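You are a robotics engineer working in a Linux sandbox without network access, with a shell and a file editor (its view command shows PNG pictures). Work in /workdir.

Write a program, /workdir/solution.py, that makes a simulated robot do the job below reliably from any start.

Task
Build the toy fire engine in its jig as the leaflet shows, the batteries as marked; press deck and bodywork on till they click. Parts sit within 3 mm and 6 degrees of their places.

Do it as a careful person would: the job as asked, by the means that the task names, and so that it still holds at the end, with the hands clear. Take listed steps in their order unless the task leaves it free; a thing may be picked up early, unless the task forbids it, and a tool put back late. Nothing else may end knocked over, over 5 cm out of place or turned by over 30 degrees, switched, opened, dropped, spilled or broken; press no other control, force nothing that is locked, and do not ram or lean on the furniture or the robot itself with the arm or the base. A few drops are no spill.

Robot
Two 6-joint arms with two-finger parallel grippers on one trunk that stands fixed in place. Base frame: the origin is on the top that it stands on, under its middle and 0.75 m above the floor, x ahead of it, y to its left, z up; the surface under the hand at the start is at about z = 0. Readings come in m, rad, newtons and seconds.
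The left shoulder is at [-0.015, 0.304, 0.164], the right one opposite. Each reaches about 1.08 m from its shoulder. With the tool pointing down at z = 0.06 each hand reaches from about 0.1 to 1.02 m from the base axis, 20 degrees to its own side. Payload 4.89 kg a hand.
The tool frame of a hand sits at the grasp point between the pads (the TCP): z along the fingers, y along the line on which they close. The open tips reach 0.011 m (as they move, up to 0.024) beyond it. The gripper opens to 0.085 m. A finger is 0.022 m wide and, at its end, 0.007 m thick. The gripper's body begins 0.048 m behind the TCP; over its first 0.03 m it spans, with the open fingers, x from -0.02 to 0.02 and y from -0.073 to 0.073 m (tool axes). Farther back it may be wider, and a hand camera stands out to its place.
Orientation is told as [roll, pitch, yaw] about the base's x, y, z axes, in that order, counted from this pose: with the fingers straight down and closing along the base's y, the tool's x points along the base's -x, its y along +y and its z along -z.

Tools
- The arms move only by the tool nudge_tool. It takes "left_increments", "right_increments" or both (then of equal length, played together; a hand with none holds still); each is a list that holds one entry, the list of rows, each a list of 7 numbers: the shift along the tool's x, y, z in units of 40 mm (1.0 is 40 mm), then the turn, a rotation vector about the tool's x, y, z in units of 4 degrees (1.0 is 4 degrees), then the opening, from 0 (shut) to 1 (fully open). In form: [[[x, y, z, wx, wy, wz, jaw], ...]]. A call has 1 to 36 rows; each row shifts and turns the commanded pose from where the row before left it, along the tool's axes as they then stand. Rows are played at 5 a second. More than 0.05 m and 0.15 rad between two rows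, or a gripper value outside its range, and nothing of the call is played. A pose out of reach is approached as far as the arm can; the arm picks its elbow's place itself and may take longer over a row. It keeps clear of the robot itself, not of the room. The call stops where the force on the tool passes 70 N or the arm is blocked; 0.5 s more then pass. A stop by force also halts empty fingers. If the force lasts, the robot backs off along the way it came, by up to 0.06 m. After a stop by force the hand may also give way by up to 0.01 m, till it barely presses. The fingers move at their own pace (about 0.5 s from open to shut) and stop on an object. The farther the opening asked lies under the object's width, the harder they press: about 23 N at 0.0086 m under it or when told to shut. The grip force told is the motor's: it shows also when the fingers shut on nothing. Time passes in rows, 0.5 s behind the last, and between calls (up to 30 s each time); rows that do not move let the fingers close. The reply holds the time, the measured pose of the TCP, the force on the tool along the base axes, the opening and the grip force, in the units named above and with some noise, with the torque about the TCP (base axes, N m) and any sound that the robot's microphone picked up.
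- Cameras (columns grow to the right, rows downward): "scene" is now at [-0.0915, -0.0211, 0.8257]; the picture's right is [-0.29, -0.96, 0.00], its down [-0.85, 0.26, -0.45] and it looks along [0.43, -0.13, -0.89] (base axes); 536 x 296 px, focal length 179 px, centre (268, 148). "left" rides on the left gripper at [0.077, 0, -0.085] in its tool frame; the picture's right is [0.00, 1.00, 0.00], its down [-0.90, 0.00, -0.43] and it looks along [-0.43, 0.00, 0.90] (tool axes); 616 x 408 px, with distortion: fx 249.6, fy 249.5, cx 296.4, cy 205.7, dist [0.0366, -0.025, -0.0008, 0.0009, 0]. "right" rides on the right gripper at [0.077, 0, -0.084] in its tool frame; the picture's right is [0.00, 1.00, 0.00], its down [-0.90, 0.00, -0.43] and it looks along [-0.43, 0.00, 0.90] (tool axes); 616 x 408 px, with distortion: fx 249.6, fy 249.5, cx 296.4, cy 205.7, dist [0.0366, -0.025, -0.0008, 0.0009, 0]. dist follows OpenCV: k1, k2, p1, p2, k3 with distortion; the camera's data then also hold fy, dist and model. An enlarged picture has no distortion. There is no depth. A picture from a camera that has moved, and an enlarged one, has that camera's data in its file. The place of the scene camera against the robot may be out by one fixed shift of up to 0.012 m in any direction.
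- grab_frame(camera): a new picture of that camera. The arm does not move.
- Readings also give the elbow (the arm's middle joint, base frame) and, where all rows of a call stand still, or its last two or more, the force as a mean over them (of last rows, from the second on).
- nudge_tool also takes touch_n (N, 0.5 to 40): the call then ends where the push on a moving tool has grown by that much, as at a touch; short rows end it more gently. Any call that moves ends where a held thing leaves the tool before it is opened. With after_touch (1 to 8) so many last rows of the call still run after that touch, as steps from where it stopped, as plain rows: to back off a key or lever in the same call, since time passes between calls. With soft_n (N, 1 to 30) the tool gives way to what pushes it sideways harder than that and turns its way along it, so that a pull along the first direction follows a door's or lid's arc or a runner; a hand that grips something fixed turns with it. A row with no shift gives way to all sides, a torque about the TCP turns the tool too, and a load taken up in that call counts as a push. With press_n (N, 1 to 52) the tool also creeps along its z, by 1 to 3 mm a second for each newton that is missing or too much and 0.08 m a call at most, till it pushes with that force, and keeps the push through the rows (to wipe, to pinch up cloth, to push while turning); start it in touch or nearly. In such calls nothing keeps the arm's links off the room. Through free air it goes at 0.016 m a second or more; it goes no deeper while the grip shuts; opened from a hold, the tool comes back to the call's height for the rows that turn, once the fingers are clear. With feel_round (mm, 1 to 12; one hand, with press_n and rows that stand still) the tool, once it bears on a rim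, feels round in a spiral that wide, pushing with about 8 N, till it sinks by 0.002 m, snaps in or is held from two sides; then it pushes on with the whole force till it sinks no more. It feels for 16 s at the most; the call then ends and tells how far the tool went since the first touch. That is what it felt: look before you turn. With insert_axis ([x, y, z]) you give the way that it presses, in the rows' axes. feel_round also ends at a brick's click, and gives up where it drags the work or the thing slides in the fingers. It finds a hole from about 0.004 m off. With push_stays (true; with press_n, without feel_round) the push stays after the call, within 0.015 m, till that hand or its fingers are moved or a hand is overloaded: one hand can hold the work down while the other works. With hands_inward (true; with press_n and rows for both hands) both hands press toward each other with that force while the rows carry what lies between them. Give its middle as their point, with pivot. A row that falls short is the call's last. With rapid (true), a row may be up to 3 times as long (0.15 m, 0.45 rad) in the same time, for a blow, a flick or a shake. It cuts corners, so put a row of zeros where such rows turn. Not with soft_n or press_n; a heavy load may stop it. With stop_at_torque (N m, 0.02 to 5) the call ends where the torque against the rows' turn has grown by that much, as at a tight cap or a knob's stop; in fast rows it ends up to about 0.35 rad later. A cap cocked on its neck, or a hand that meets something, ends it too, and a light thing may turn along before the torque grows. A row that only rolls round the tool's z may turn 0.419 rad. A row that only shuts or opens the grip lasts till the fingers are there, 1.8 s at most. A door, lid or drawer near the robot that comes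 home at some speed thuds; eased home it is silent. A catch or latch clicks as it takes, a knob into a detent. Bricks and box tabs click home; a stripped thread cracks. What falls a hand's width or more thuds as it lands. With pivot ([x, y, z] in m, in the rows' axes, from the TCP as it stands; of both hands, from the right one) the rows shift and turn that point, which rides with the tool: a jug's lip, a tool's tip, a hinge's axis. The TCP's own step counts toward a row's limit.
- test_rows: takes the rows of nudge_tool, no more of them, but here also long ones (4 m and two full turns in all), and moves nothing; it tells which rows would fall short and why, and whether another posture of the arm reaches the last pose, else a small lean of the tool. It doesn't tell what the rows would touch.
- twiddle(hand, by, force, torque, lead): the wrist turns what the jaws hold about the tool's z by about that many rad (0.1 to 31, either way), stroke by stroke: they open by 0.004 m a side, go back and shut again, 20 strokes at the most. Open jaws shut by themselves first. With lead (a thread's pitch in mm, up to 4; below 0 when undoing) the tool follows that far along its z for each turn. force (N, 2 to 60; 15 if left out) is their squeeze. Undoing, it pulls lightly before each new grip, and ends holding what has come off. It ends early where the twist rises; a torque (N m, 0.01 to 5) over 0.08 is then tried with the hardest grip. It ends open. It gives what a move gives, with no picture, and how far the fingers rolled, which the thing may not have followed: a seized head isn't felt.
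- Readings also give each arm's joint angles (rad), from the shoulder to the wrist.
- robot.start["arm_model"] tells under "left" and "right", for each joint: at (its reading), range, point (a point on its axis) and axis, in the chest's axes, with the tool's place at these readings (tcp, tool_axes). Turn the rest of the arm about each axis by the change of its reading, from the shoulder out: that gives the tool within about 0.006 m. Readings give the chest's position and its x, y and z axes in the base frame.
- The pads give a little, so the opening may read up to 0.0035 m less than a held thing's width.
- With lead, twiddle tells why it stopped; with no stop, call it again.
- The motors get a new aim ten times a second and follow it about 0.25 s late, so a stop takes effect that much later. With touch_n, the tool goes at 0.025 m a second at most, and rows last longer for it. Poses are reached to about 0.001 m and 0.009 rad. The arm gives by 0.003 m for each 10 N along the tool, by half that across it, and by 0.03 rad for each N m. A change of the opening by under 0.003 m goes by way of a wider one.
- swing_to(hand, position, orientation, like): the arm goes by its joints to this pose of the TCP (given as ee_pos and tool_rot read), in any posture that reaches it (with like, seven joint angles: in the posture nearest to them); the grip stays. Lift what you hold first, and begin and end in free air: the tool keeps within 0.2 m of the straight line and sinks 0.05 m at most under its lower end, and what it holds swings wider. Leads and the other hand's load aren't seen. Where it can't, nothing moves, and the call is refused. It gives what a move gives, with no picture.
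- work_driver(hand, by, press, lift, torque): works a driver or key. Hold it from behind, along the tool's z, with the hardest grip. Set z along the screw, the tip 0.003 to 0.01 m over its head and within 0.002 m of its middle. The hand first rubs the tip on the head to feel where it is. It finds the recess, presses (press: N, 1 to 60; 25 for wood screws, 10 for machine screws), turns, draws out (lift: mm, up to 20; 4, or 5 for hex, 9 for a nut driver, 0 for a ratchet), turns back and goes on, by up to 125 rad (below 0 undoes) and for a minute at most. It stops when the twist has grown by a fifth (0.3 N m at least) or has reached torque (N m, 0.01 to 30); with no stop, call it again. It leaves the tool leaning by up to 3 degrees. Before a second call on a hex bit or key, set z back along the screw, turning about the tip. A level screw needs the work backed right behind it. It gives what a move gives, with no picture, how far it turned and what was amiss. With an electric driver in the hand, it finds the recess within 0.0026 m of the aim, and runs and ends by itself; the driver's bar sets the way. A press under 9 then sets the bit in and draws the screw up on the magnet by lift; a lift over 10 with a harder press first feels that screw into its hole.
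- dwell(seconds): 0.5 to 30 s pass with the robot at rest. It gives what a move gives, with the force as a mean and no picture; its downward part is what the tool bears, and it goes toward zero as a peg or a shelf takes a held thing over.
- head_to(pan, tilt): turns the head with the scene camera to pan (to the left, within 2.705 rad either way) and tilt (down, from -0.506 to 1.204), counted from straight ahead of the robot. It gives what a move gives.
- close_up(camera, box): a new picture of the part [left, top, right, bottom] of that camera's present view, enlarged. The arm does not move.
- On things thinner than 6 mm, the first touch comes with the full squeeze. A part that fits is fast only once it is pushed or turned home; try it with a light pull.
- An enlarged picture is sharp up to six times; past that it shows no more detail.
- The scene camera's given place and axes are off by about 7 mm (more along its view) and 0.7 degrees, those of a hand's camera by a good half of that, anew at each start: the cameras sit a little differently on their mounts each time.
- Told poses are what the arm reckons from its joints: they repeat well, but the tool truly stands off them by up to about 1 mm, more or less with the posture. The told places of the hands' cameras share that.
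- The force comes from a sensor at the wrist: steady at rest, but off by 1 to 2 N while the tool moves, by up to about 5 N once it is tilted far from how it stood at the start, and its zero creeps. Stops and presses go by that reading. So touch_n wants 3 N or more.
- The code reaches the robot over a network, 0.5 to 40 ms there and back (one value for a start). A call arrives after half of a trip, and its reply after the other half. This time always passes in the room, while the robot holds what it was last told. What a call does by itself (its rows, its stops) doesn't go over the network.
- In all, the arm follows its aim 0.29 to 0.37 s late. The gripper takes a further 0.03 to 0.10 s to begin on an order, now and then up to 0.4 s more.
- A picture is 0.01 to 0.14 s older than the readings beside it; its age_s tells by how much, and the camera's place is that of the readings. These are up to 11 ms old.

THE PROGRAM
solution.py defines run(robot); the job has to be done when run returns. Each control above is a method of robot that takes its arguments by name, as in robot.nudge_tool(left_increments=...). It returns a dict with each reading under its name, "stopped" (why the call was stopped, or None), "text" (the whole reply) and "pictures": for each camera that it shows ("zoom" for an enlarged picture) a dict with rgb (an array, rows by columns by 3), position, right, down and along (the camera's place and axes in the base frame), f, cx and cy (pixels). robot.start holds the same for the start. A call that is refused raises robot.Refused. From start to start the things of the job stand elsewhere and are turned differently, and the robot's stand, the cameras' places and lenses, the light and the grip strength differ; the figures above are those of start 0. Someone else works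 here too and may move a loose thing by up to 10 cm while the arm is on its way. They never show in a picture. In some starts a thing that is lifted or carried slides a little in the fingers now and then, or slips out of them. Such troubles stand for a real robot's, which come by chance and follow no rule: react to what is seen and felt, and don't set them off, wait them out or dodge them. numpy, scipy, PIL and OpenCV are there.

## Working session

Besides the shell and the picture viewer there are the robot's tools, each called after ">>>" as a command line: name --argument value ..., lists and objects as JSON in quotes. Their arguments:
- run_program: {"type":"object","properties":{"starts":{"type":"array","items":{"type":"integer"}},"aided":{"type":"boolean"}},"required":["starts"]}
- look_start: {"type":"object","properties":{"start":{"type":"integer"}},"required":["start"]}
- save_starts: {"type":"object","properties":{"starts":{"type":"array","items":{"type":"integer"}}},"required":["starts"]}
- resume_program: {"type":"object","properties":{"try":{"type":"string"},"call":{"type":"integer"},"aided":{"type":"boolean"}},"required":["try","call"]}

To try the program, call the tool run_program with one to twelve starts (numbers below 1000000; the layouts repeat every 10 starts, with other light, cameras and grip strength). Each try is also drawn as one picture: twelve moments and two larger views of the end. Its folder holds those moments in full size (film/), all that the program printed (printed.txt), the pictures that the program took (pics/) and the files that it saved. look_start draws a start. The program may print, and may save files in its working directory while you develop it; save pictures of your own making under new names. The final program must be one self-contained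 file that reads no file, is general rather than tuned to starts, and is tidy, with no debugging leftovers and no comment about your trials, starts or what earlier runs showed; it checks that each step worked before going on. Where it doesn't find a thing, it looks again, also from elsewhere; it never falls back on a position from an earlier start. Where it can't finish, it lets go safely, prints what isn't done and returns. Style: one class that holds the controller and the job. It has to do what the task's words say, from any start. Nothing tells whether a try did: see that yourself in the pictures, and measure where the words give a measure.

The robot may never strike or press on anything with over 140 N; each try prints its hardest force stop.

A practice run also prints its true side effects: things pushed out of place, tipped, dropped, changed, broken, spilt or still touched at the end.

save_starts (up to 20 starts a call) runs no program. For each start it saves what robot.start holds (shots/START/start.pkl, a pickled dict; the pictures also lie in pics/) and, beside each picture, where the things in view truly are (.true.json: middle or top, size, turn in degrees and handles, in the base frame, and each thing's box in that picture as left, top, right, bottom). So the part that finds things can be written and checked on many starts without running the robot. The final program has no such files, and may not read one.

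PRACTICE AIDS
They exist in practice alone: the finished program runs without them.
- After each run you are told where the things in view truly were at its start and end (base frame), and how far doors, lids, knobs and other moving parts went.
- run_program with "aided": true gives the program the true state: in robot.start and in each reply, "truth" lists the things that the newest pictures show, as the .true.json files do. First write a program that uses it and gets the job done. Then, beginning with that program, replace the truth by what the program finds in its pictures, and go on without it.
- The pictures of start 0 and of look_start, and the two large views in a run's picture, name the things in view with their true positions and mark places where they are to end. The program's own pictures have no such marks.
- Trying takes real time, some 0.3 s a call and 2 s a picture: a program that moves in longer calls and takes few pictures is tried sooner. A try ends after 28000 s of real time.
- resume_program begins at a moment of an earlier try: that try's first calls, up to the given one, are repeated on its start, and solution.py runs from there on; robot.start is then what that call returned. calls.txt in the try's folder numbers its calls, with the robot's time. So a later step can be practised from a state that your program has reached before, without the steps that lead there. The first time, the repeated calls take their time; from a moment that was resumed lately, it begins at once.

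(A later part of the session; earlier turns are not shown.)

```bash
cd /workdir && cat src/e_arm.py
```

```text
# ---------------------------------------------------------------- the robot's build

SIDE = dict(left=1, right=-1)
DOWN = pose(turn=(0, PI, 0))
CAMERA = pose((.0767, 0, -.085), (0, -.445, 0)) @ flat(yaw=PI / 2)
JAW, RELEASE = 85, 5     # the full opening, and by how much more than its width a part is let go (mm)
PAD = 4                  # how far behind the fingertips a part is held (mm)
HOVER = 8 * MM           # how far above its guides a part is lined up
LIMB = .062              # the room that the arm's links need round their middle lines


def other(hand):
    return 'left' if hand == 'right' else 'right'


def base_of(hand):
    return np.array([.06, .42 * SIDE[hand], 0])


def fingertip(width):
    """How far (mm) the tips reach beyond the TCP at this opening (mm)."""
    return np.sqrt(57 ** 2 - (width / 2 - 5.5) ** 2) - 32.6


@lru_cache(None)
def gripper(width):
    """The hand in its tool frame, at an opening in whole mm."""
    tip, half = fingertip(width), width / 2

    def slab(x, *outline):
        return np.array([(s * x, y, z) for s in (1, -1) for y, z in outline], float)

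    finger = [block(-11, 11, half, half + 7.5, tip - 37.5, tip),
              slab(8, (half + 7, tip - 5), (half + 14.5, tip - 11), (half + 14.5, tip - 45), (half + 7, tip - 45)),
              slab(14, (half + 4, tip - 40), (half + 16, tip - 38), (half + 32, tip - 52), (half + 31, tip - 64),
                   (73, -80), (66, -95), (30, -85)),
              slab(20, (half + 1, tip - 47), (half + 8, tip - 41), (half + 14, tip - 48), (19, -84), (6, -80))]
    body = [block(-20, 20, -22, 22, -78, -52), lathe(0, 0, [(38, -145), (38, -90), (30, -62)], sides=12),
            lathe(0, 0, [(45, -300), (45, -145)], sides=12)]
    return shape((BLACK, [half for solid in finger for half in mirrored(solid, y=True)] + body),
                 (DARK, [block(38, 100, -25, 25, -125, -95)]))


def grips(width, tips, xs=(0,), ys=(0,), yaws=(0,), lean=50, cost=0.):
    """Ways to hold a part, the best first, as the tool's pose in its frame. The fingertips come down to the
    height tips (mm), and the hand may lean (degrees)."""
    def hold(x, y, yaw, tilt):
        z = tips + PAD * np.cos(tilt) + 11 * abs(np.sin(tilt))
        return flat(x * MM, y * MM, z * MM, yaw) @ pose(turn=(0, tilt, 0)) @ DOWN @ flat(z=(PAD - fingertip(width)) * MM)

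    return [Record(width=width, lean=abs(tilt), hold=hold(x, y, *np.radians([yaw + flip, tilt])),
                   cost=cost + .4 * rank + (tilt / 10) ** 2 * .35 + .4 * bool(tilt))
            for rank, x in enumerate(xs) for y in ys for yaw in yaws for flip in (0, 180)
            for tilt in range(-lean, lean + 1, 10)]


GRIPS = dict(
    chassis=grips(56, 1.5, xs=(8, 28, 46)), axle=grips(14, 34, ys=(36, -36), lean=0), battery=grips(14, 5.3, lean=10),
    gearbox=grips(25.6, 8, xs=(-5, -25, 8)), deck=grips(56, 3, xs=(5, 28, 50)), reel=grips(26, 1.5, yaws=(90,)),
    seat=grips(40, 1.5) + grips(22, 1.5, yaws=(90,), cost=1), tank=grips(56, 20, xs=(0, 25, -20)), cab=grips(56, 26),
    turntable=grips(38, 1.5, yaws=(0,)) + grips(38, 1.5, yaws=(45, 90, 135), cost=.4),
    lightbar=grips(14, 1.5, yaws=(90,)) + grips(44, 1.5, cost=.3), ladder=grips(26, 1.5, xs=(-40, -64, -15, 10)))


def column(radius, z0, z1, x=0, y=0):
    return lathe(x, y, [(radius, z0), (radius, z1)], sides=16)


MAST = shape((DARK, [column(54, 0, 100, -5), block(-70, 30, -40, 40, 100, 800)]))
FOOT = shape((DARK, [column(76, 0, 25), column(63, 25, 230)]))
SHOULDER = shape((DARK, [column(62, 0, 210)]))
UPPER_ARM, FOREARM = (shape((GREY, [column(radius, -radius, length + radius)]))
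                      for radius, length in ((62, 425), (50, 392)))


def posture(hand, tools):
    """How the arm stands for each of these tool poses, with its elbow up."""
    top = base_of(hand) + (0, 0, .164)
    wrist = tools[:, :3, 3] - .242 * tools[:, :3, 2] - top
    radius = norm(wrist[:, :2], axis=1)
    heading = np.arctan2(wrist[:, 1], wrist[:, 0]) + SIDE[hand] * np.arcsin(np.minimum(.134 / radius, 1))
    ahead = np.column_stack([np.cos(heading), np.sin(heading), 0 * heading])
    across = np.cross((0, 0, 1), ahead)
    link = np.cross(tools[:, :3, 2], across)
    link /= norm(link, axis=1)[:, None]
    out, up = ((wrist - .1 * link) * ahead).sum(1), (wrist - .1 * link)[:, 2]
    span = np.hypot(out, up)
    lift = np.arctan2(up, out) + np.arccos(np.clip((.425 ** 2 - .392 ** 2 + span ** 2) / (.85 * span), -1, 1))
    elbow = top + .425 * (np.cos(lift)[:, None] * ahead + np.outer(np.sin(lift), (0, 0, 1)))
    inward = -.138 * SIDE[hand] * across
    return Record(heading=heading, radius=radius, span=span, lift=lift, top=top, inward=inward, elbow=elbow,
                  wrist=top + out[:, None] * ahead + np.outer(up, (0, 0, 1)),
                  roll=np.arctan2(-(link * tools[:, :3, 1]).sum(1), -(link * tools[:, :3, 0]).sum(1)))


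def to_segment(points, a, b):
    """Distances from the points (n x k x 3) to one segment for each n."""
    a, b = np.broadcast_arrays(a, b)
    way, points = (b - a)[:, None], points - a[:, None]
    along = np.clip((points * way).sum(-1) / (way * way).sum(-1), 0, 1)
    return norm(points - along[..., None] * way, axis=-1)


def arm_allows(hand, tools, points=None):
    """Whether the arm reaches all the poses while these points (tool frame) stay off its shoulder and upper arm."""
    tools = np.array(tools)
    arm = posture(hand, tools)
    if not ((arm.radius > .16) & (arm.span > .164) & (arm.span < .8) & (arm.lift < 3.1)
            & (np.abs(arm.roll) < 2.98) & (np.abs(arm.heading) < 2.9)).all():
        return False
    if points is None:
        return True
    points = swept(tools, points).reshape(len(tools), -1, 3)
    return min(to_segment(points, arm.top, arm.top + 1.15 * arm.inward).min() - .072,
               to_segment(points, arm.top + arm.inward, arm.elbow + arm.inward).min() - .064) > 0


def limbs_clear(hand, tools, scene):
    """Whether the arm's links stay off the bench and the scene at all these tool poses."""
    tools = np.array(tools)
    arm = posture(hand, tools)
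    chain = [arm.top + 1.15 * arm.inward, arm.elbow + arm.inward, arm.elbow, arm.wrist, arm.wrist + arm.inward,
             tools[:, :3, 3] - .242 * tools[:, :3, 2]]
    points = np.concatenate([np.linspace(a, b, 7).reshape(-1, 3) for a, b in zip(chain, chain[1:])])
    return points[:, 2].min() > LIMB and gap(points, scene, LIMB) >= LIMB


def laid_along(a, b):
    """A pose at a whose z axis points at b."""
    way = (b - a) / norm(b - a)
    axis = np.cross((0, 0, 1), way) + 1e-9
    return pose(a, axis / norm(axis) * np.arccos(way[2]))


def arm_scene(hand, tool, width):
    """The whole arm as a scene of (shape, pose)."""
    arm = posture(hand, tool[None])
    inward, elbow = arm.inward[0], arm.elbow[0]
    return [(FOOT, pose(base_of(hand))), (SHOULDER, laid_along(arm.top, arm.top + inward)),
            (UPPER_ARM, laid_along(arm.top + inward, elbow + inward)), (FOREARM, laid_along(elbow, arm.wrist[0])),
            (gripper(round(width)), tool)]


def aside(hand, bearing):
    """A pose for the idle hand, high up and so far round its base to the outer side."""
    return pose(base_of(hand)) @ flat(yaw=bearing * SIDE[hand]) @ flat(.42, 0, .36) @ DOWN


def viewpoint(target, distance, yaw, slant=0., toward=0.):
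    """The tool's pose whose camera looks at the target, its sight slanted from the vertical to the heading toward."""
    tilt = pose(turn=(slant * np.sin(toward), -slant * np.cos(toward), 0))
    return pose(target) @ tilt @ flat(z=distance, yaw=yaw + PI / 2) @ pose(turn=(PI, 0, 0)) @ inv(CAMERA)


# ---------------------------------------------------------------- paths (lists of tool poses, one for each row)

def line(a, b, step=.04, turn=.13):
    """The poses after a, up to b."""
    shift, spin = b[:3, 3] - a[:3, 3], turn_of(inv(a) @ b)
    count = int(max(norm(shift) / step, norm(spin) / turn)) + 1
    return [shifted(a @ pose(turn=spin * u), shift * u) for u in np.arange(1, count + 1) / count]


def raised(tool, height):
    return shifted(tool, (0, 0, height))


def swing(hand, a, b, radius):
    """From a to b, straight where that keeps the radius from the arm's base, and never rolling through its stop."""
    base, arm = base_of(hand), posture(hand, np.array([a, b]))
    ends = np.array([a[:3, 3], b[:3, 3]]) - base
    bearing, far = np.arctan2(ends[:, 1], ends[:, 0]), norm(ends[:, :2], axis=1)
    yaw = arm.heading + arm.roll + wrap(np.array([yaw_of(a), yaw_of(b)]) - arm.heading - arm.roll)
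    tilts = [flat(yaw=-turn) @ shifted(end, -end[:3, 3]) for turn, end in zip(yaw, (a, b))]
    u = np.linspace(0, 1, 400)
    arc = min(abs(bearing[1] - bearing[0]), 2.8) / PI
    chord = np.sinc(arc) / ((1 - u) * np.sinc((1 - u) * arc) / far[0] + u * np.sinc(u * arc) / far[1])
    angle = np.interp(u, (0, 1), bearing)
    xy = np.maximum(chord, radius)[:, None] * np.column_stack([np.cos(angle), np.sin(angle)])
    bend = turn_of(inv(tilts[0]) @ tilts[1])
    effort = np.maximum(np.hypot(norm(np.diff(xy, axis=0), axis=1), (ends[1, 2] - ends[0, 2]) / 399) / .044,
                        (abs(yaw[1] - yaw[0]) + norm(bend)) / 399 / .135)
    effort = np.concatenate([[0], np.cumsum(effort + 1e-9)])
    path = [flat(np.interp(v, u, xy[:, 0]) + base[0], np.interp(v, u, xy[:, 1]) + base[1],
                 np.interp(v, (0, 1), ends[:, 2]), np.interp(v, (0, 1), yaw)) @ tilts[0] @ pose(turn=bend * v)
            for v in np.interp(np.linspace(0, effort[-1], int(effort[-1]) + 2), effort, u)]
    return (line(a, path[0], .03) if far[0] < radius else []) + path[1:] + (
        line(path[-1], b, .03) if far[1] < radius else [])


def swept(tools, points):
    tools = np.array(tools)
    return (points @ tools[:, :3, :3].transpose(0, 2, 1) + tools[:, None, :3, 3]).reshape(-1, 3)


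def shaft_gap(tool, width, height, scene):
    """The room round the hand as it comes straight down to this pose from that height above it."""
    points = moved(tool, gripper(round(width)).outline)
    least = gap(points, scene, 6 * MM)
    return least and gap(swept([flat(z=z) for z in np.arange(0, height, .008) + .008], points), scene, least)


def route(hand, start, goal, points, scene, lowest):
    """A path up, over and down that keeps these points (tool frame) clear of the scene; None if there is none."""
    below = max(tool[2, 3] - moved(tool, points)[:, 2].min() for tool in (start, goal))
    for height in (lowest, *[h for h in (.07, .1, .135, .2) if h > lowest]):
        a, b = (raised(tool, max(height + below - tool[2, 3], 0)) for tool in (start, goal))
        for radius in (0, .27, .33, .39):
            over = swing(hand, a, b, radius)
            checked = [*line(start, a, .03)[1:], *over, *line(b, goal, .03)]
            if not (arm_allows(hand, checked, points[::5]) and limbs_clear(hand, checked, scene)):
                continue
            halves = [shifted(q, (p - q)[:3, 3] / 2) for p, q in zip([a, *over], over)]
            if gap(swept(over + halves, points), scene, 10 * MM) > 9 * MM:
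                up, down = (line(p, q, .03) if norm(p - q) > 1e-4 else [] for p, q in ((start, a), (b, goal)))
                return up + up[-1:] + over + (over[-1:] + down if down else [])
    return None
```

```bash
cd /workdir && cat src/f_job.py
```

```text
def take_of(plan):
    """The tool's pose at which a plan grips its part."""
    return plan.part.pose @ plan.alike @ plan.hold


# ---------------------------------------------------------------- the controller and the job

class FireEngineBuilder:
    """Finds the jig and the parts with the hand cameras and puts the parts on in the leaflet's order."""

    def __init__(self, robot):
        self.robot, self.now = robot, robot.start
        self.jaw = {hand: JAW for hand in SIDE}     # the opening asked for (mm)
        self.mount = {}                             # each calibrated camera's error on its mount
        self.active = None                          # the hand that is not parked
        self.jig = None
        self.built = {'jig': Record(kind='jig', pose=flat())}   # poses in the jig's frame
        self.loose = []                             # parts on the bench, poses in the base frame
        self.fixed = shape((GREY, [block(530, 800, -1500, 1500, 0, 270)]))
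        self.bare = np.zeros(BENCH_CELLS, bool)
        self.plus_forward = {}                      # how the battery bays are marked
        self.step = STEPS[0]
        self.lens = robot.start.get('pictures')

    # ------------------------------------------------------------ moving

    def call(self, name, **arguments):
        reply = getattr(self.robot, name)(**arguments)
        if 'left_ee_pos' in reply:
            self.now = reply
        return reply

    def tool(self, hand):
        roll, pitch, yaw = self.now[hand + '_tool_rot']
        return flat(*self.now[hand + '_ee_pos'], yaw) @ pose(turn=(0, pitch, 0)) @ pose(turn=(roll, 0, 0)) @ DOWN

    def width(self, hand):
        return self.now[hand + '_grip_width'] / MM

    def rows(self, hand, path):
        steps = [inv(a) @ b for a, b in zip([self.tool(hand), *path], path)]
        return [[*map(float, (*s[:3, 3] / .04, *turn_of(s) / np.radians(4))), self.jaw[hand] / JAW] for s in steps]

    def play(self, hand, path, still=0, **options):
        """Runs a path and then rests for so many rows; tells why it stopped short, or None."""
        rows = self.rows(hand, path + path[-1:] * still)
        for first in range(0, len(rows), 36):
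            reply = self.call('nudge_tool', **{hand + '_increments': [rows[first:first + 36]]}, **options)
            if reply['stopped']:
                return reply['stopped']
        return None

    def move(self, hand, goal, step=.03, **options):
        return self.play(hand, line(self.tool(hand), goal, step), **options)

    def trim(self, hand, goal):
        """Takes out what a move left of its error."""
        for _ in range(2):
            error = inv(self.tool(hand)) @ goal
            if norm(error[:3, 3]) < .5 * MM and norm(turn_of(error)) < .006:
                return
            self.move(hand, goal, still=1)

    def set_jaw(self, hand, width):
        self.jaw[hand] = float(np.clip(width, 0, JAW))
        self.play(hand, [self.tool(hand)])

    def reaches(self, hand, path):
        """Asks the robot whether the arm can follow the path."""
        every = len(path) // 34 + 1
        try:
            reply = self.call('test_rows', **{hand + '_increments': [self.rows(hand, path[::-every][::-1])]})
        except self.robot.Refused:
            return True
        return not any('fall short' in key for key in reply)

    def travel(self, hand, goal, still=2):
        """Takes the empty hand to a pose in free air, the other one parked; tells whether it got there."""
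        self.take_turn(hand)
        points = gripper(round(max(self.jaw[hand], self.width(hand)))).outline
        path = route(hand, self.tool(hand), goal, points, self.room(hand), .07)
        return path is not None and self.reaches(hand, path) and not self.play(hand, path, still)

    def take_turn(self, hand):
        """Gets the other hand out of the way."""
        idle = other(hand)
        start, goal = self.tool(idle), self.parking(idle)
        if norm(start[:3, 3] - goal[:3, 3]) > .02:
            room = self.bench() + arm_scene(hand, self.tool(hand), JAW)
            high = raised(start, max(goal[2, 3] - start[2, 3], 0))
            self.play(idle, route(idle, start, goal, gripper(JAW).outline, room, .135)
                      or line(start, high) + swing(idle, high, goal, .33))
        self.active = hand

    def parking(self, hand):
        """Behind the bench, unless this step leaves the engine in the way of the shoulder as it turns."""
        if self.jig is None:
            return aside(hand, 1.2)
        engine = self.assembly() + [(SHAPES[self.step.kind], self.seat_of(self.step))]
        free = limbs_clear(hand, [aside(hand, bearing) for bearing in np.arange(.3, 2.4, .1)], engine)
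        return aside(hand, 2.4 if free else .35)

    # ------------------------------------------------------------ what stands where

    def assembly(self, jig=None):
        jig = self.jig if jig is None else jig
        return [] if jig is None else [(SHAPES[part.kind], jig @ part.pose) for part in self.built.values()]

    def things(self, without=None):
        return self.assembly() + [(SHAPES[part.kind], part.pose) for part in self.loose if part is not without]

    def bench(self, without=None):
        return self.things(without) + [(self.fixed, flat()), (MAST, flat()),
                                       *[(FOOT, pose(base_of(hand))) for hand in SIDE]]

    def room(self, hand, without=None):
        """All that this hand has to keep clear of."""
        return self.bench(without) + arm_scene(other(hand), self.parking(other(hand)), JAW)

    def zone(self):
        """The cells of the bench that belong to this job."""
        near = True if self.jig is None else np.abs(BENCH[..., 1] - self.jig[1, 3]) < .62
        return (BENCH[..., 0] < .64) & near

    def seat_of(self, step, jig=None):
        turn = PI * (step.kind == 'battery' and not self.plus_forward.get(step.name))
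        return (self.jig if jig is None else jig) @ self.built[step.on].pose @ step.seat @ flat(yaw=turn)

    def at_turn(self, step):
        """A copy of the builder that sees the bench as it will be when this step comes."""
        later, index = copy(self), STEPS.index(step)
        later.built, later.step = dict(self.built), step
        for earlier in STEPS[:index]:
            later.built.setdefault(earlier.name, Record(kind=earlier.kind, pose=later.seat_of(earlier, flat())))
        later.loose = [part for part in self.loose if any(part.kind == rest.kind for rest in STEPS[index:])]
        return later

    # ------------------------------------------------------------ looking

    def frame(self, hand):
        """A whole picture of the hand's camera, sorted by hues."""
        picture = self.call('grab_frame', camera=hand)['pictures'][hand]
        robot = [link for arm in SIDE for link in arm_scene(arm, self.tool(arm), self.width(arm))] + [(MAST, flat())]
        view = as_view(picture, self.mount.get(hand, flat()), robot)
        view.shares = hue_shares(view)
        return view

    def close_up(self, hand, points, border=15 * MM):
        """An enlarged picture of these points and what is round them."""
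        whole = self.lens[hand]
        size, mount = np.array(whole['rgb'].shape[1::-1]), self.mount.get(hand, flat())
        lens = Record(camera=self.tool(hand) @ CAMERA @ mount, f=whole['f'], centre=(whole['cx'], whole['cy']))
        pixels = np.clip(project(lens, points), 0, size)
        margin = border * lens.f / norm(points.mean(0) - lens.camera[:3, 3])
        half = size / 2 * np.clip(((np.ptp(pixels, axis=0) + 2 * margin) / size).max(), 1 / 6, .98)
        middle = np.clip((pixels.min(0) + pixels.max(0)) / 2, half, size - half)
        picture = self.call('close_up', camera=hand, box=[*map(float, (*middle - half, *middle + half))])
        return as_view(picture['pictures']['zoom'], mount, [(gripper(round(self.width(hand))), self.tool(hand))])

    def overlook(self, x, y, height=.47):
        """A picture from straight above a spot, by the hand at work if it can get there; [] if neither can."""
        hands = sorted(SIDE, key=lambda hand: abs(base_of(hand)[1] - y) - .5 * (hand == self.active))
        for hand, slant in itertools.product(hands, (0, .3)):
            toward = np.arctan2(y - base_of(hand)[1], x - base_of(hand)[0])
            goal = viewpoint((x, y, 0), height, 0, slant, toward)
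            if arm_allows(hand, [goal]) and (self.jig is None or self.calibrate(hand)):
                self.jaw[hand] = JAW
                if self.travel(hand, goal):
                    return [self.frame(hand)]
        return []

    def identify(self, views, kind, count, lies=None):
        """Up to count things of a kind that these views show besides the known ones, as (quality, pose)."""
        body, known, zone, found = SHAPES[kind], self.things(), self.zone(), []
        hints = [(score * share_in_sight(view, body, place), place, view) for view in views
                 for lie in lies or LIES[kind][:1] for score, place in candidates(view, kind, lie, known, zone)]
        hints.sort(key=lambda hint: -hint[0])
        tried = []
        for score, place, view in hints:
            if len(tried) < 2 + 3 * count and sum(norm(place[:2, 3] - xy) < .025 for xy in tried) < 2:
                tried.append(place[:2, 3])
                place, quality = recognise(view, kind, place, known)
                found.append((score + 2 * quality, quality, place))
        chosen = []
        for _, quality, place in sorted(found, key=lambda entry: -entry[0]):
            if quality > .3 and all(norm(place[:2, 3] - taken[:2, 3]) > .022 for _, taken in chosen):
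                chosen.append((quality, place))
        return chosen[:count]

    def find_jig(self):
        for y in (-.3, .2, -.7, -.05, .5, -.5):
            for _, place in self.identify(self.overlook(.33, y), 'jig', 2):
                hand = min(SIDE, key=lambda hand: norm(base_of(hand) - place[:3, 3]))
                self.jig = place
                if self.calibrate(hand):
                    return True
                self.jig = None
        return False

    def calibrate(self, hand):
        """Finds the camera's error on its mount from the jig, seen from several sides; the first hand also fixes
        the jig's place."""
        if hand in self.mount:
            return True
        body, middle, seen = joined(self.assembly(flat())), self.jig[:3, 3], []
        toward = np.arctan2(*(middle - base_of(hand))[1::-1])
        self.jaw[hand] = JAW
        for yaw in np.array([0, 1.45, -1.45]):
            goals = [viewpoint(middle, distance, yaw, slant, toward)
                     for distance, slant in ((.28, 0), (.3, -.25), (.3, .3), (.36, .55), (.45, .75), (.55, .85))]
            if not any(arm_allows(hand, [goal]) and self.travel(hand, goal, 3) for goal in goals):
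                continue
            view = self.close_up(hand, moved(self.jig, body.corners), 25 * MM)
            fits = [fit(view, body, search(view, body, self.jig @ flat(yaw=turn), (.018, .018, 0, 0, 0, .04)),
                        (.01, .01, .01, .02, .02, .03), pixels=(2, 1, .5))
                    for turn in ((0,) if seen or self.mount else (0, PI))]
            place, quality = max(fits, key=lambda found: found[1])
            if quality > .36:
                seen.append((view.told, inv(view.told) @ place))
                self.jig = self.jig if self.mount else flat(*place[:2, 3], 0, yaw_of(place))
            elif not seen and not self.mount:
                return False
        if len(seen) < 2:
            return False
        mount, jig = solve_mount(seen, self.jig, .001 if self.mount else .1)
        self.jig = self.jig if self.mount else jig
        self.mount[hand] = mount
        return True

    def survey(self, shift=0.):
        """Finds all parts that are still to be put on, and what else stands on the bench."""
        ys = self.jig[1, 3] + shift + np.linspace(-.48, .48, 5)
        ys = ys if self.active == 'right' else ys[::-1]
        views = [view for y in ys for view in self.overlook(.38 - abs(shift) / 2, y)]
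        self.loose = []
        for kind in LOOKS:
            count = sum(step.kind == kind and step.name not in self.built for step in STEPS)
            if count:
                self.loose += [Record(kind=kind, pose=place, sure=False, barred=[]) for _, place in self.identify(views, kind, count)]
        self.fixed, self.bare = fixtures(views, self.things(), self.zone())

    # ------------------------------------------------------------ planning

    def takes(self, part, lean):
        """The grips, leaning by so many degrees at most, with which an arm reaches the part as it lies."""
        top, found = moved(part.pose, SHAPES[part.kind].corners)[:, 2].max(), []
        for hand, (alike, cost), grip in itertools.product(SIDE, ALIKE.get(part.kind, [(flat(), 0)]), GRIPS[part.kind]):
            take = part.pose @ alike @ grip.hold
            lowest = moved(take, gripper(round(grip.width)).corners)[:, 2].min()
            rise = max(.07, top + .025) - lowest
            if grip.lean <= lean and lowest > .7 * MM and arm_allows(hand, [take, raised(take, rise)]):
                cost += grip.cost + 1.5 * (hand != self.active) + 1.5 * (hand not in self.mount)
                cost += 3 * sum(hand == used and norm(take - tool) < .12 for used, tool in part.barred)
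                found += [Record(part=part, hand=hand, alike=alike, hold=grip.hold, width=grip.width, rise=rise,
                                 opening=grip.width + spare, cost=cost + extra, room=None)
                          for spare, extra in ((16, 0), (7, .6))]
        return found

    def plan(self, takes, goal, entry):
        """The best of these grips for taking the part to the goal, or None."""
        ranked, best, dead_ends = [], None, []
        for plan in takes:
            put = goal @ plan.hold
            tools = np.array([take_of(plan), put, raised(put, entry + .03)])
            if plan.room != 0 and arm_allows(plan.hand, tools):
                arm = posture(plan.hand, tools)
                ranked.append((plan.cost + .15 * abs(arm.roll[0] - arm.roll[1]) + .1 * np.abs(arm.roll[:2]).sum()
                               + 10 * max(arm.span.max() - .72, 0) + 20 * max(.19 - arm.span.min(), 0), plan))
        for cost, plan in sorted(ranked, key=lambda entry: entry[0]):
            if best and cost >= best.cost:
                break
            if any(plan.hand == dead.hand and plan.hold is dead.hold and plan.alike is dead.alike for dead in dead_ends):
                continue
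            plan.room = self.pick_room(plan) if plan.room is None else plan.room
            cost += (6 * MM - plan.room) / (3 * MM)
            if plan.room and not (best and cost >= best.cost):
                if self.carry_path(plan, take_of(plan), goal, entry):
                    best = Record(**dict(vars(plan), cost=cost, goal=goal, entry=entry))
                else:
                    dead_ends.append(plan)
        return best

    def pick_room(self, plan):
        """The least room that the hand has while it comes down on the part and shuts; 0 where it is too little."""
        take, room = take_of(plan), self.room(plan.hand, plan.part)
        tools = [take, raised(take, plan.rise)]
        if (not arm_allows(plan.hand, tools, gripper(round(plan.opening)).outline)
                or not limbs_clear(plan.hand, tools, room)
                or shaft_gap(take, plan.opening, .03, [(SHAPES[plan.part.kind], plan.part.pose)]) < 2 * MM):
            return 0
        least = min(shaft_gap(take, plan.opening, plan.rise, room), shaft_gap(take, plan.width, .03, room))
        return least if least > 1.2 * MM else 0

    def carry_path(self, plan, start, goal, entry):
        """The way of the held part from the tool's pose start to above the goal; None if it or the goal is tight."""
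        put, room = goal @ plan.hold, self.room(plan.hand, plan.part)
        points = np.concatenate([gripper(round(plan.width)).outline,
                                 moved(inv(plan.hold), SHAPES[plan.part.kind].outline)])
        if (arm_allows(plan.hand, [start, put], points) and limbs_clear(plan.hand, [put], room)
                and shaft_gap(put, plan.width + RELEASE, entry + .03, room) > .4 * MM):
            return route(plan.hand, start, raised(put, entry + HOVER), points, room, .035)
        return None

    def direct_plan(self, part):
        """The best way of the part to its place in the present step, or None."""
        return self.plan(self.takes(part, 30), self.seat_of(self.step), self.step.entry)

    def free_spots(self, part):
        """Poses on bare mat with room all round for the part, those that suit the arm nearest to the jig first."""
        free = self.bare & self.zone() & (BENCH[..., 0] > .06) & (BENCH[..., 0] < .5)
        free = (free | footprint([(SHAPES[part.kind], part.pose)])) & ~footprint(self.bench(part))
        base = min(map(base_of, SIDE), key=lambda base: norm(base - self.jig[:3, 3]))
        body, spots = SHAPES[part.kind], []
        for yaw in np.arange(12) * PI / 6:
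            outline = np.round(moved(flat(yaw=yaw), body.corners)[:, 1::-1] / CELL).astype(np.int32)
            half = np.abs(outline).max() + 10
            kernel = cv2.fillConvexPoly(np.zeros((2 * half + 1,) * 2, np.uint8), cv2.convexHull(outline + half), 1)
            kernel = cv2.dilate(kernel, cv2.getStructuringElement(cv2.MORPH_ELLIPSE, (19, 19)))
            taken = cv2.filter2D((~free).astype(np.float32), -1, kernel.astype(np.float32))
            for xy in BENCH[::8, ::8][taken[::8, ::8] < .5]:
                spots.append((4 * max(abs(norm(xy - base[:2]) - .38) - .07, 0) + norm(xy - part.pose[:2, 3])
                              + .05 * abs(wrap(yaw - yaw_of(part.pose))), flat(*xy, 0, yaw)))
        return [spot for _, spot in sorted(spots, key=lambda entry: entry[0])]

    def relay_plan(self, part, step):
        """A way to set the part down on a spot from which it can go straight to its place in that step, or None."""
        takes = self.takes(part, 50)
        for plan in takes:
            plan.room = self.pick_room(plan)
        later, tried = self.at_turn(step), []
        later.loose = [rest for rest in later.loose if rest is not part]
        for spot in self.free_spots(part) if any(plan.room for plan in takes) else ():
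            if len(tried) < 25 and all(norm(spot[:2, 3] - old[:2, 3]) > .07 or norm(spot - old) > 1.2 for old in tried):
                tried.append(spot)
                onward = later.direct_plan(Record(kind=part.kind, pose=spot, barred=[]))
                plan = onward and self.plan(takes, spot, 0)
                if plan:
                    return plan
        return None
```

```bash
cd /workdir && cat src/g_do.py dev/harness.py dev/mk.py
```

```text
    # ------------------------------------------------------------ handling

    def look_at(self, hand, part):
        """Measures a loose part and its near neighbours closely; tells whether it is where it was thought to be."""
        body = SHAPES[part.kind]
        view = self.close_up(hand, moved(part.pose, body.corners), 25 * MM)
        place, quality = recognise(view, part.kind, part.pose, self.things(part), all_ways=not part.sure)
        if quality < .36:
            return False
        part.pose, part.sure = place, True
        for near in self.loose:
            if near is not part and share_in_sight(view, SHAPES[near.kind], near.pose) > .6:
                place, quality = recognise(view, near.kind, near.pose, self.things(near), 4 * MM, False)
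                near.pose = place if quality > .45 else near.pose
        return True

    def find_again(self, part):
        """Looks for a part round where it was, and then all over the bench."""
        self.loose = [rest for rest in self.loose if rest is not part]
        found = self.identify(self.overlook(*part.pose[:2, 3], .36), part.kind, 1)
        if found:
            self.loose.append(Record(kind=part.kind, pose=found[0][1], sure=False, barred=part.barred))
        else:
            self.survey()

    def holds(self, plan):
        return abs(self.width(plan.hand) - plan.width) < 4.5 and self.now[plan.hand + '_grasp_force'] > 5

    def let_go(self, plan, height):
        self.set_jaw(plan.hand, plan.width + RELEASE)
        self.move(plan.hand, raised(self.tool(plan.hand), height), still=1)

    def pick(self, plan):
        """Takes hold of the plan's part; False where that failed or has to be planned anew."""
        hand, part, expected = plan.hand, plan.part, take_of(plan)
        calibrated = self.calibrate(hand)
        self.jaw[hand] = plan.opening
        if not (calibrated and self.travel(hand, raised(expected, plan.rise))):
            part.barred.append((hand, expected))
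            return False
        if not self.look_at(hand, part):
            self.find_again(part)
            return False
        take = take_of(plan)
        if norm(turn_of(inv(expected) @ take)) > .3 or not self.pick_room(plan):
            return False
        top = moved(part.pose, SHAPES[part.kind].corners)[:, 2].max()
        tips = moved(take, gripper(round(plan.opening)).corners)[:, 2].min()
        above = line(self.tool(hand), raised(take, plan.rise - .01)) + [raised(take, top + .01 - tips)]
        if self.reaches(hand, above + [take]):
            self.play(hand, above)
            self.move(hand, take, touch_n=4)
            if self.tool(hand)[2, 3] - take[2, 3] < 2.5 * MM:
                self.trim(hand, take)
                self.set_jaw(hand, plan.width - 10)
                if self.holds(plan):
                    return True
                self.set_jaw(hand, plan.opening)
            self.move(hand, raised(self.tool(hand), plan.rise))
        part.barred.append((hand, take))
        return False

    def carry(self, plan):
        """Takes the held part to above its goal; tells whether it is still in the hand there."""
        path = self.carry_path(plan, self.tool(plan.hand), plan.goal, plan.entry)
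        if not (path and self.reaches(plan.hand, path)):
            plan.part.barred.append((plan.hand, take_of(plan)))
            self.let_go(plan, plan.rise)
            return False
        self.play(plan.hand, path, still=2)
        if self.holds(plan):
            return True
        plan.part.pose = flat(*self.tool(plan.hand)[:2, 3])
        self.find_again(plan.part)
        return False

    def line_up(self, plan):
        """Measures the held part and the engine in one picture; gives the tool's pose at which the part sits."""
        hand, body, step = plan.hand, SHAPES[plan.part.kind], self.step
        held, pads = self.tool(hand) @ inv(plan.hold), plan.hold @ flat(z=(fingertip(plan.width) - PAD) * MM)
        view = self.close_up(hand, np.concatenate([moved(place, body.corners) for place in (held, plan.goal)]), 25 * MM)
        held = search(view, body, held, (6 * MM, 0, 6 * MM, 0, .1, 0), self.assembly(), pads)
        held, quality = fit(view, body, held, (3 * MM, .5 * MM, 3 * MM, .01, .1, .01), self.assembly(), pads)
        if quality > .25:
            plan.hold = inv(held) @ self.tool(hand)
        jig, quality = fit(view, joined(self.assembly(flat())), self.jig, (1.5 * MM, 1.5 * MM, .5 * MM, 0, 0, .005),
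                           [(body, held)])
        return self.seat_of(step, jig if quality > .25 else None) @ plan.hold

    def set_in(self, plan):
        hand, step = plan.hand, self.step
        put = self.line_up(plan)
        self.move(hand, raised(put, step.entry + 2.5 * MM), still=1)
        self.trim(hand, raised(put, step.entry + 2.5 * MM))
        self.move(hand, raised(put, -3 * MM), touch_n=5, step=.01)
        self.note('down', put)
        if step.click or self.tool(hand)[2, 3] - put[2, 3] > 1.5 * MM:
            self.move(hand, raised(put, -15 * MM), touch_n=30 if step.click else 12, step=.005)
            self.note('pressed', put)
        self.let_go(plan, step.entry + .035)
        return True

    def note(self, what, put):
        pass

    def check(self, hand):
        """Measures how the step's part sits, and tells whether that is right."""
        step, body = self.step, SHAPES[self.step.kind]
        view = self.close_up(hand, moved(self.seat_of(step), body.corners), 25 * MM)
        jig, _ = fit(view, joined(self.assembly(flat())), self.jig, (1.5 * MM, 1.5 * MM, .5 * MM, 0, 0, .005),
                     [(body, self.seat_of(step))])
        seat = self.seat_of(step, jig)
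        place, quality = fit(view, body, seat, (3 * MM, 3 * MM, 3 * MM, .05, .05, .05), self.assembly(jig))
        error = inv(seat) @ place
        print(step.name, 'error', np.round(error[:3, 3] / MM, 1), np.round(np.degrees(turn_of(error)), 1), round(quality, 2))
        self.built[step.name] = Record(kind=step.kind, pose=self.seat_of(step, flat()))
        return True

    def read_marks(self, hand):
        """Reads which end of each battery bay bears the plus."""
        chassis = self.jig @ self.built['chassis'].pose
        bays = moved(chassis, block(BAY_X - 28, BAY_X + 28, -26, 26, 0, 16) * MM)
        toward = np.arctan2(*(bays.mean(0) - base_of(hand))[1::-1])
        for slant, yaw in itertools.product((0, .25, -.25, .5), yaw_of(self.tool(hand)) + np.array([0, PI / 2, -PI / 2])):
            goal = viewpoint(bays.mean(0), .2, yaw, slant, toward)
            if not (arm_allows(hand, [goal]) and self.travel(hand, goal)):
                continue
            view = self.close_up(hand, bays)
            place, _ = fit(view, SHAPES['chassis'], chassis, (2 * MM, 2 * MM, MM, 0, 0, .01), self.assembly()[:1])

            def brightness(x, y, across):
                spots = [(x, y + side * across, FLOOR) for side in (1, -1)]
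                pixels = project(view, moved(place, np.array(spots) * MM))
                return np.mean([cv2.getRectSubPix(view.tone[..., 0].copy(), (3, 3), tuple(at)) for at in pixels])

            lead = {name: (brightness(BAY_X + MARK_X, y, 3) - brightness(BAY_X - MARK_X, y, 3))
                    for name, y in (('left battery', BAY_Y), ('right battery', -BAY_Y))}
            print('marks', lead)
            if min(map(abs, lead.values())) > .3:
                self.plus_forward = {name: value > 0 for name, value in lead.items()}
                return True
        return False

    # ------------------------------------------------------------ the job

    def relay(self, part, step):
        """Moves a part to a spot from which it can be put on; tells whether there was a way to try."""
        plan = self.relay_plan(part, step)
        if plan and self.pick(plan) and self.carry(plan):
            self.move(plan.hand, raised(plan.goal @ plan.hold, -6 * MM), touch_n=4)
            self.let_go(plan, plan.rise)
            part.pose, part.barred = plan.goal, []
        return plan is not None

    def prepare(self):
        """Lays out anew, while the jig is empty, the parts that could not go straight to their places."""
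        for step in {step.kind: step for step in STEPS[::-1]}.values():
            for _ in range(4):
                later = self.at_turn(step)
                awkward = [part for part in self.loose if part.kind == step.kind and not later.direct_plan(part)]
                if not any(self.relay(part, step) for part in awkward):
                    break

    def put_on(self, step):
        self.step = step
        if step.kind == 'battery' and not self.plus_forward and not self.read_marks(self.active):
            return False
        for _ in range(6):
            parts = [part for part in self.loose if part.kind == step.kind]
            plans = [plan for plan in map(self.direct_plan, parts) if plan]
            if plans:
                plan = min(plans, key=lambda plan: plan.cost)
                if self.pick(plan) and self.carry(plan):
                    self.loose = [part for part in self.loose if part is not plan.part]
                    if self.set_in(plan) and self.check(plan.hand):
                        return True
            elif not any(self.relay(part, step) for part in parts):
                self.survey()
        return False

    def build(self):
        if self.find_jig():
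            self.survey()
            self.prepare()
            all(self.put_on(step) for step in STEPS)
        missing = [step.name for step in STEPS if step.name not in self.built]
        print('Not put on: ' + ', '.join(missing) if missing else 'The fire engine is built.')


def run(robot):
    FireEngineBuilder(robot).build()
# practice harness: logs calls, draws fits, keeps states for resume_program
import sys,pickle,time,os,traceback,glob as _glob
LOG=open('log.txt','w')
def log(*a): print(*a,file=LOG,flush=True)
def say(*a): log(*a); print(*a)
def r1(v,n=1): return np.round(np.asarray(v,float),n).tolist()
def ptxt(m): return f"({m[0,3]/MM:.1f},{m[1,3]/MM:.1f},{m[2,3]/MM:.1f} y{np.degrees(yaw_of(m)):.1f})"
NAME={id(v):k for k,v in SHAPES.items()}
CUR=Record(n=0,b=None,depth=0)
def overlay(view,body,place,others,col):
    if not hasattr(view,'no'): return
    if getattr(view,'im',None) is None: view.im=(255*(view.rgb/255.)**.7).astype(np.uint8)
    e=visible_edges(view,body,place,others,4)
    for a in np.round(project(view,moved(place,e.points))).astype(int): view.im[a[1],a[0]]=col
    cv2.imwrite(f'fit_{view.no:03d}.png',view.im[...,::-1])
_fit,_recognise=fit,recognise
def fit(view,body,place,spread,others=(),pivot=np.eye(4),**k):
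    new,q=_fit(view,body,place,spread,others,pivot,**k)
    if not CUR.depth:
        d=inv(place@pivot)@new@pivot
        log('   fit',getattr(view,'no','-'),NAME.get(id(body),'engine'),'d',r1(d[:3,3]/MM),r1(np.degrees(turn_of(d))),'q %.2f'%q)
        overlay(view,body,new,others,(255,0,255) if id(body) in NAME else (0,255,255))
    return new,q
def recognise(view,kind,place,others=(),*a,**k):
    CUR.depth+=1; new,q=_recognise(view,kind,place,others,*a,**k); CUR.depth-=1
    if CUR.b.verbose: log('   rec',getattr(view,'no','-'),kind,ptxt(place),'->',ptxt(new),'q %.2f'%q); overlay(view,SHAPES[kind],new,others,(255,0,255))
    return new,q
class Dev(FireEngineBuilder):
    verbose=True
    def __init__(s,robot): super().__init__(robot); CUR.b=s; s.t0=time.time()
    def call(s,name,**k):
        CUR.n+=1; r=super().call(name,**k)
        hand='left' if 'left_increments' in k else 'right' if 'right_increments' in k else k.get('camera') or k.get('hand') or s.active or 'right'
        extra=' | '.join(l for l in r['text'].split('\n') if l and not l.startswith(('t:','left_','right_','chest','head pan','left joints','right joints')))
        if name=='test_rows':
            if 'in reach' not in extra: log(CUR.n,name,extra[:300])
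        elif name in('close_up','grab_frame'):
            log(CUR.n,name,hand); pickle.dump(dict(pic=list(r['pictures'].values())[0],mount=s.mount.get(hand),tool=s.tool(hand) if hand in SIDE else None,width=s.width(hand) if hand in SIDE else 0,hand=hand,truth=r.get('truth'),jig=s.jig,built=s.built,loose=s.loose,step=s.step.name,now={a:b for a,b in s.now.items() if a!='pictures'}),open(f'pic_{CUR.n:03d}.pkl','wb'))
        else:
            rows=k.get(hand+'_increments',[[]])[0]; opt={a:(r1(b,2) if a=='insert_axis' else b) for a,b in k.items() if 'increments' not in a}
            log(CUR.n,'t%.1f'%r['t'],name[:5],hand[0],len(rows),opt or '',ptxt(s.tool(hand)),'F',r1(r[hand+'_force']),'w%.1f'%s.width(hand),'g%.0f'%r[hand+'_grasp_force'],extra[:260].replace('the force on the tool changed by as much as was asked; the commanded pose now lies on the row\'s line, as far along as the tool got','TOUCH'))
        return r
    def close_up(s,*a,**k): v=super().close_up(*a,**k); v.no=CUR.n; return v
    def frame(s,*a,**k): v=super().frame(*a,**k); v.no=CUR.n; return v
    def identify(s,views,kind,*a,**k):
        s.verbose=False; f=super().identify(views,kind,*a,**k); s.verbose=True
        log('  identify',kind,[(round(q,2),ptxt(p)) for q,p in f]); return f
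    def calibrate(s,hand):
        new=hand not in s.mount; ok=super().calibrate(hand)
        if new: log('  calibrate',hand,ok,*((r1(s.mount[hand][:3,3]/MM),r1(np.degrees(turn_of(s.mount[hand])),2),ptxt(s.jig)) if ok else ()))
        return ok
    def note(s,what,put):
        d=s.tool(s.active)[:3,3]-put[:3,3]; log('  NOTE',s.step.name,what,r1(d/MM),'F',r1(s.now[s.active+'_force']))
    def pick(s,plan):
        log(f"  PICK {plan.part.kind} {plan.hand} cost {plan.cost:.1f} lean {np.degrees(np.arccos(min(1,-take_of(plan)[2,2]))):.0f} room {plan.room/MM:.1f} at {ptxt(plan.part.pose)} goal {ptxt(plan.goal)}")
        ok=super().pick(plan)
        if not ok: say('pick failed',plan.part.kind,CUR.n)
        return ok
    def carry(s,plan):
        ok=super().carry(plan)
        if not ok: say('carry failed',plan.part.kind,CUR.n)
        return ok
    def keep(s):
        d={k:v for k,v in vars(s).items() if k not in('robot','now')}
        pickle.dump(d,open(f'state_{CUR.n:03d}.pkl','wb'))
    def put_on(s,step):
        if step.name in s.built: return True
        log(f'== {step.name} (call {CUR.n}, t {s.now["t"]:.0f}, wall {time.time()-s.t0:.0f})'); s.keep()
        if STOP_AT==step.name: return False
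        return super().put_on(step)
    def prepare(s):
        log(f'== prepare (call {CUR.n}, t {s.now["t"]:.0f}, wall {time.time()-s.t0:.0f})'); s.keep(); super().prepare()
def run(robot):
    b=Dev(robot)
    try:
        if RESUME:
            vars(b).update(pickle.load(open(RESUME,'rb'))); b.t0=time.time(); CUR.n=int(RESUME[-7:-4]); b.step=[s for s in STEPS if s.name==b.step.name][0]
            exec(AFTER,globals(),dict(b=b))
        else: b.build()
    except Exception: say(traceback.format_exc())
    say('calls',CUR.n,'t',b.now['t'],'wall %.0f'%(time.time()-b.t0))
"""mk.py final | dev [resume=FILE] [stop=STEP] [after=CODE]"""
import sys,glob
src=''.join(open(f).read() for f in sorted(glob.glob('/workdir/src/*.py')))
if sys.argv[1]=='dev':
    o=dict(a.split('=',1) for a in sys.argv[2:]); r=o.get('resume')
    after=o.get('after','all(b.put_on(s) for s in STEPS)')
    if after.endswith('.py'): after=open(after).read()
    src+=f"\n\nRESUME={('/workdir/'+r) if r else None!r}\nSTOP_AT={o.get('stop')!r}\nAFTER={after!r}\n"+open('/workdir/dev/harness.py').read()
compile(src,'solution.py','exec'); open('/workdir/solution.py','w').write(src); print(len(src.splitlines()),'lines')
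```

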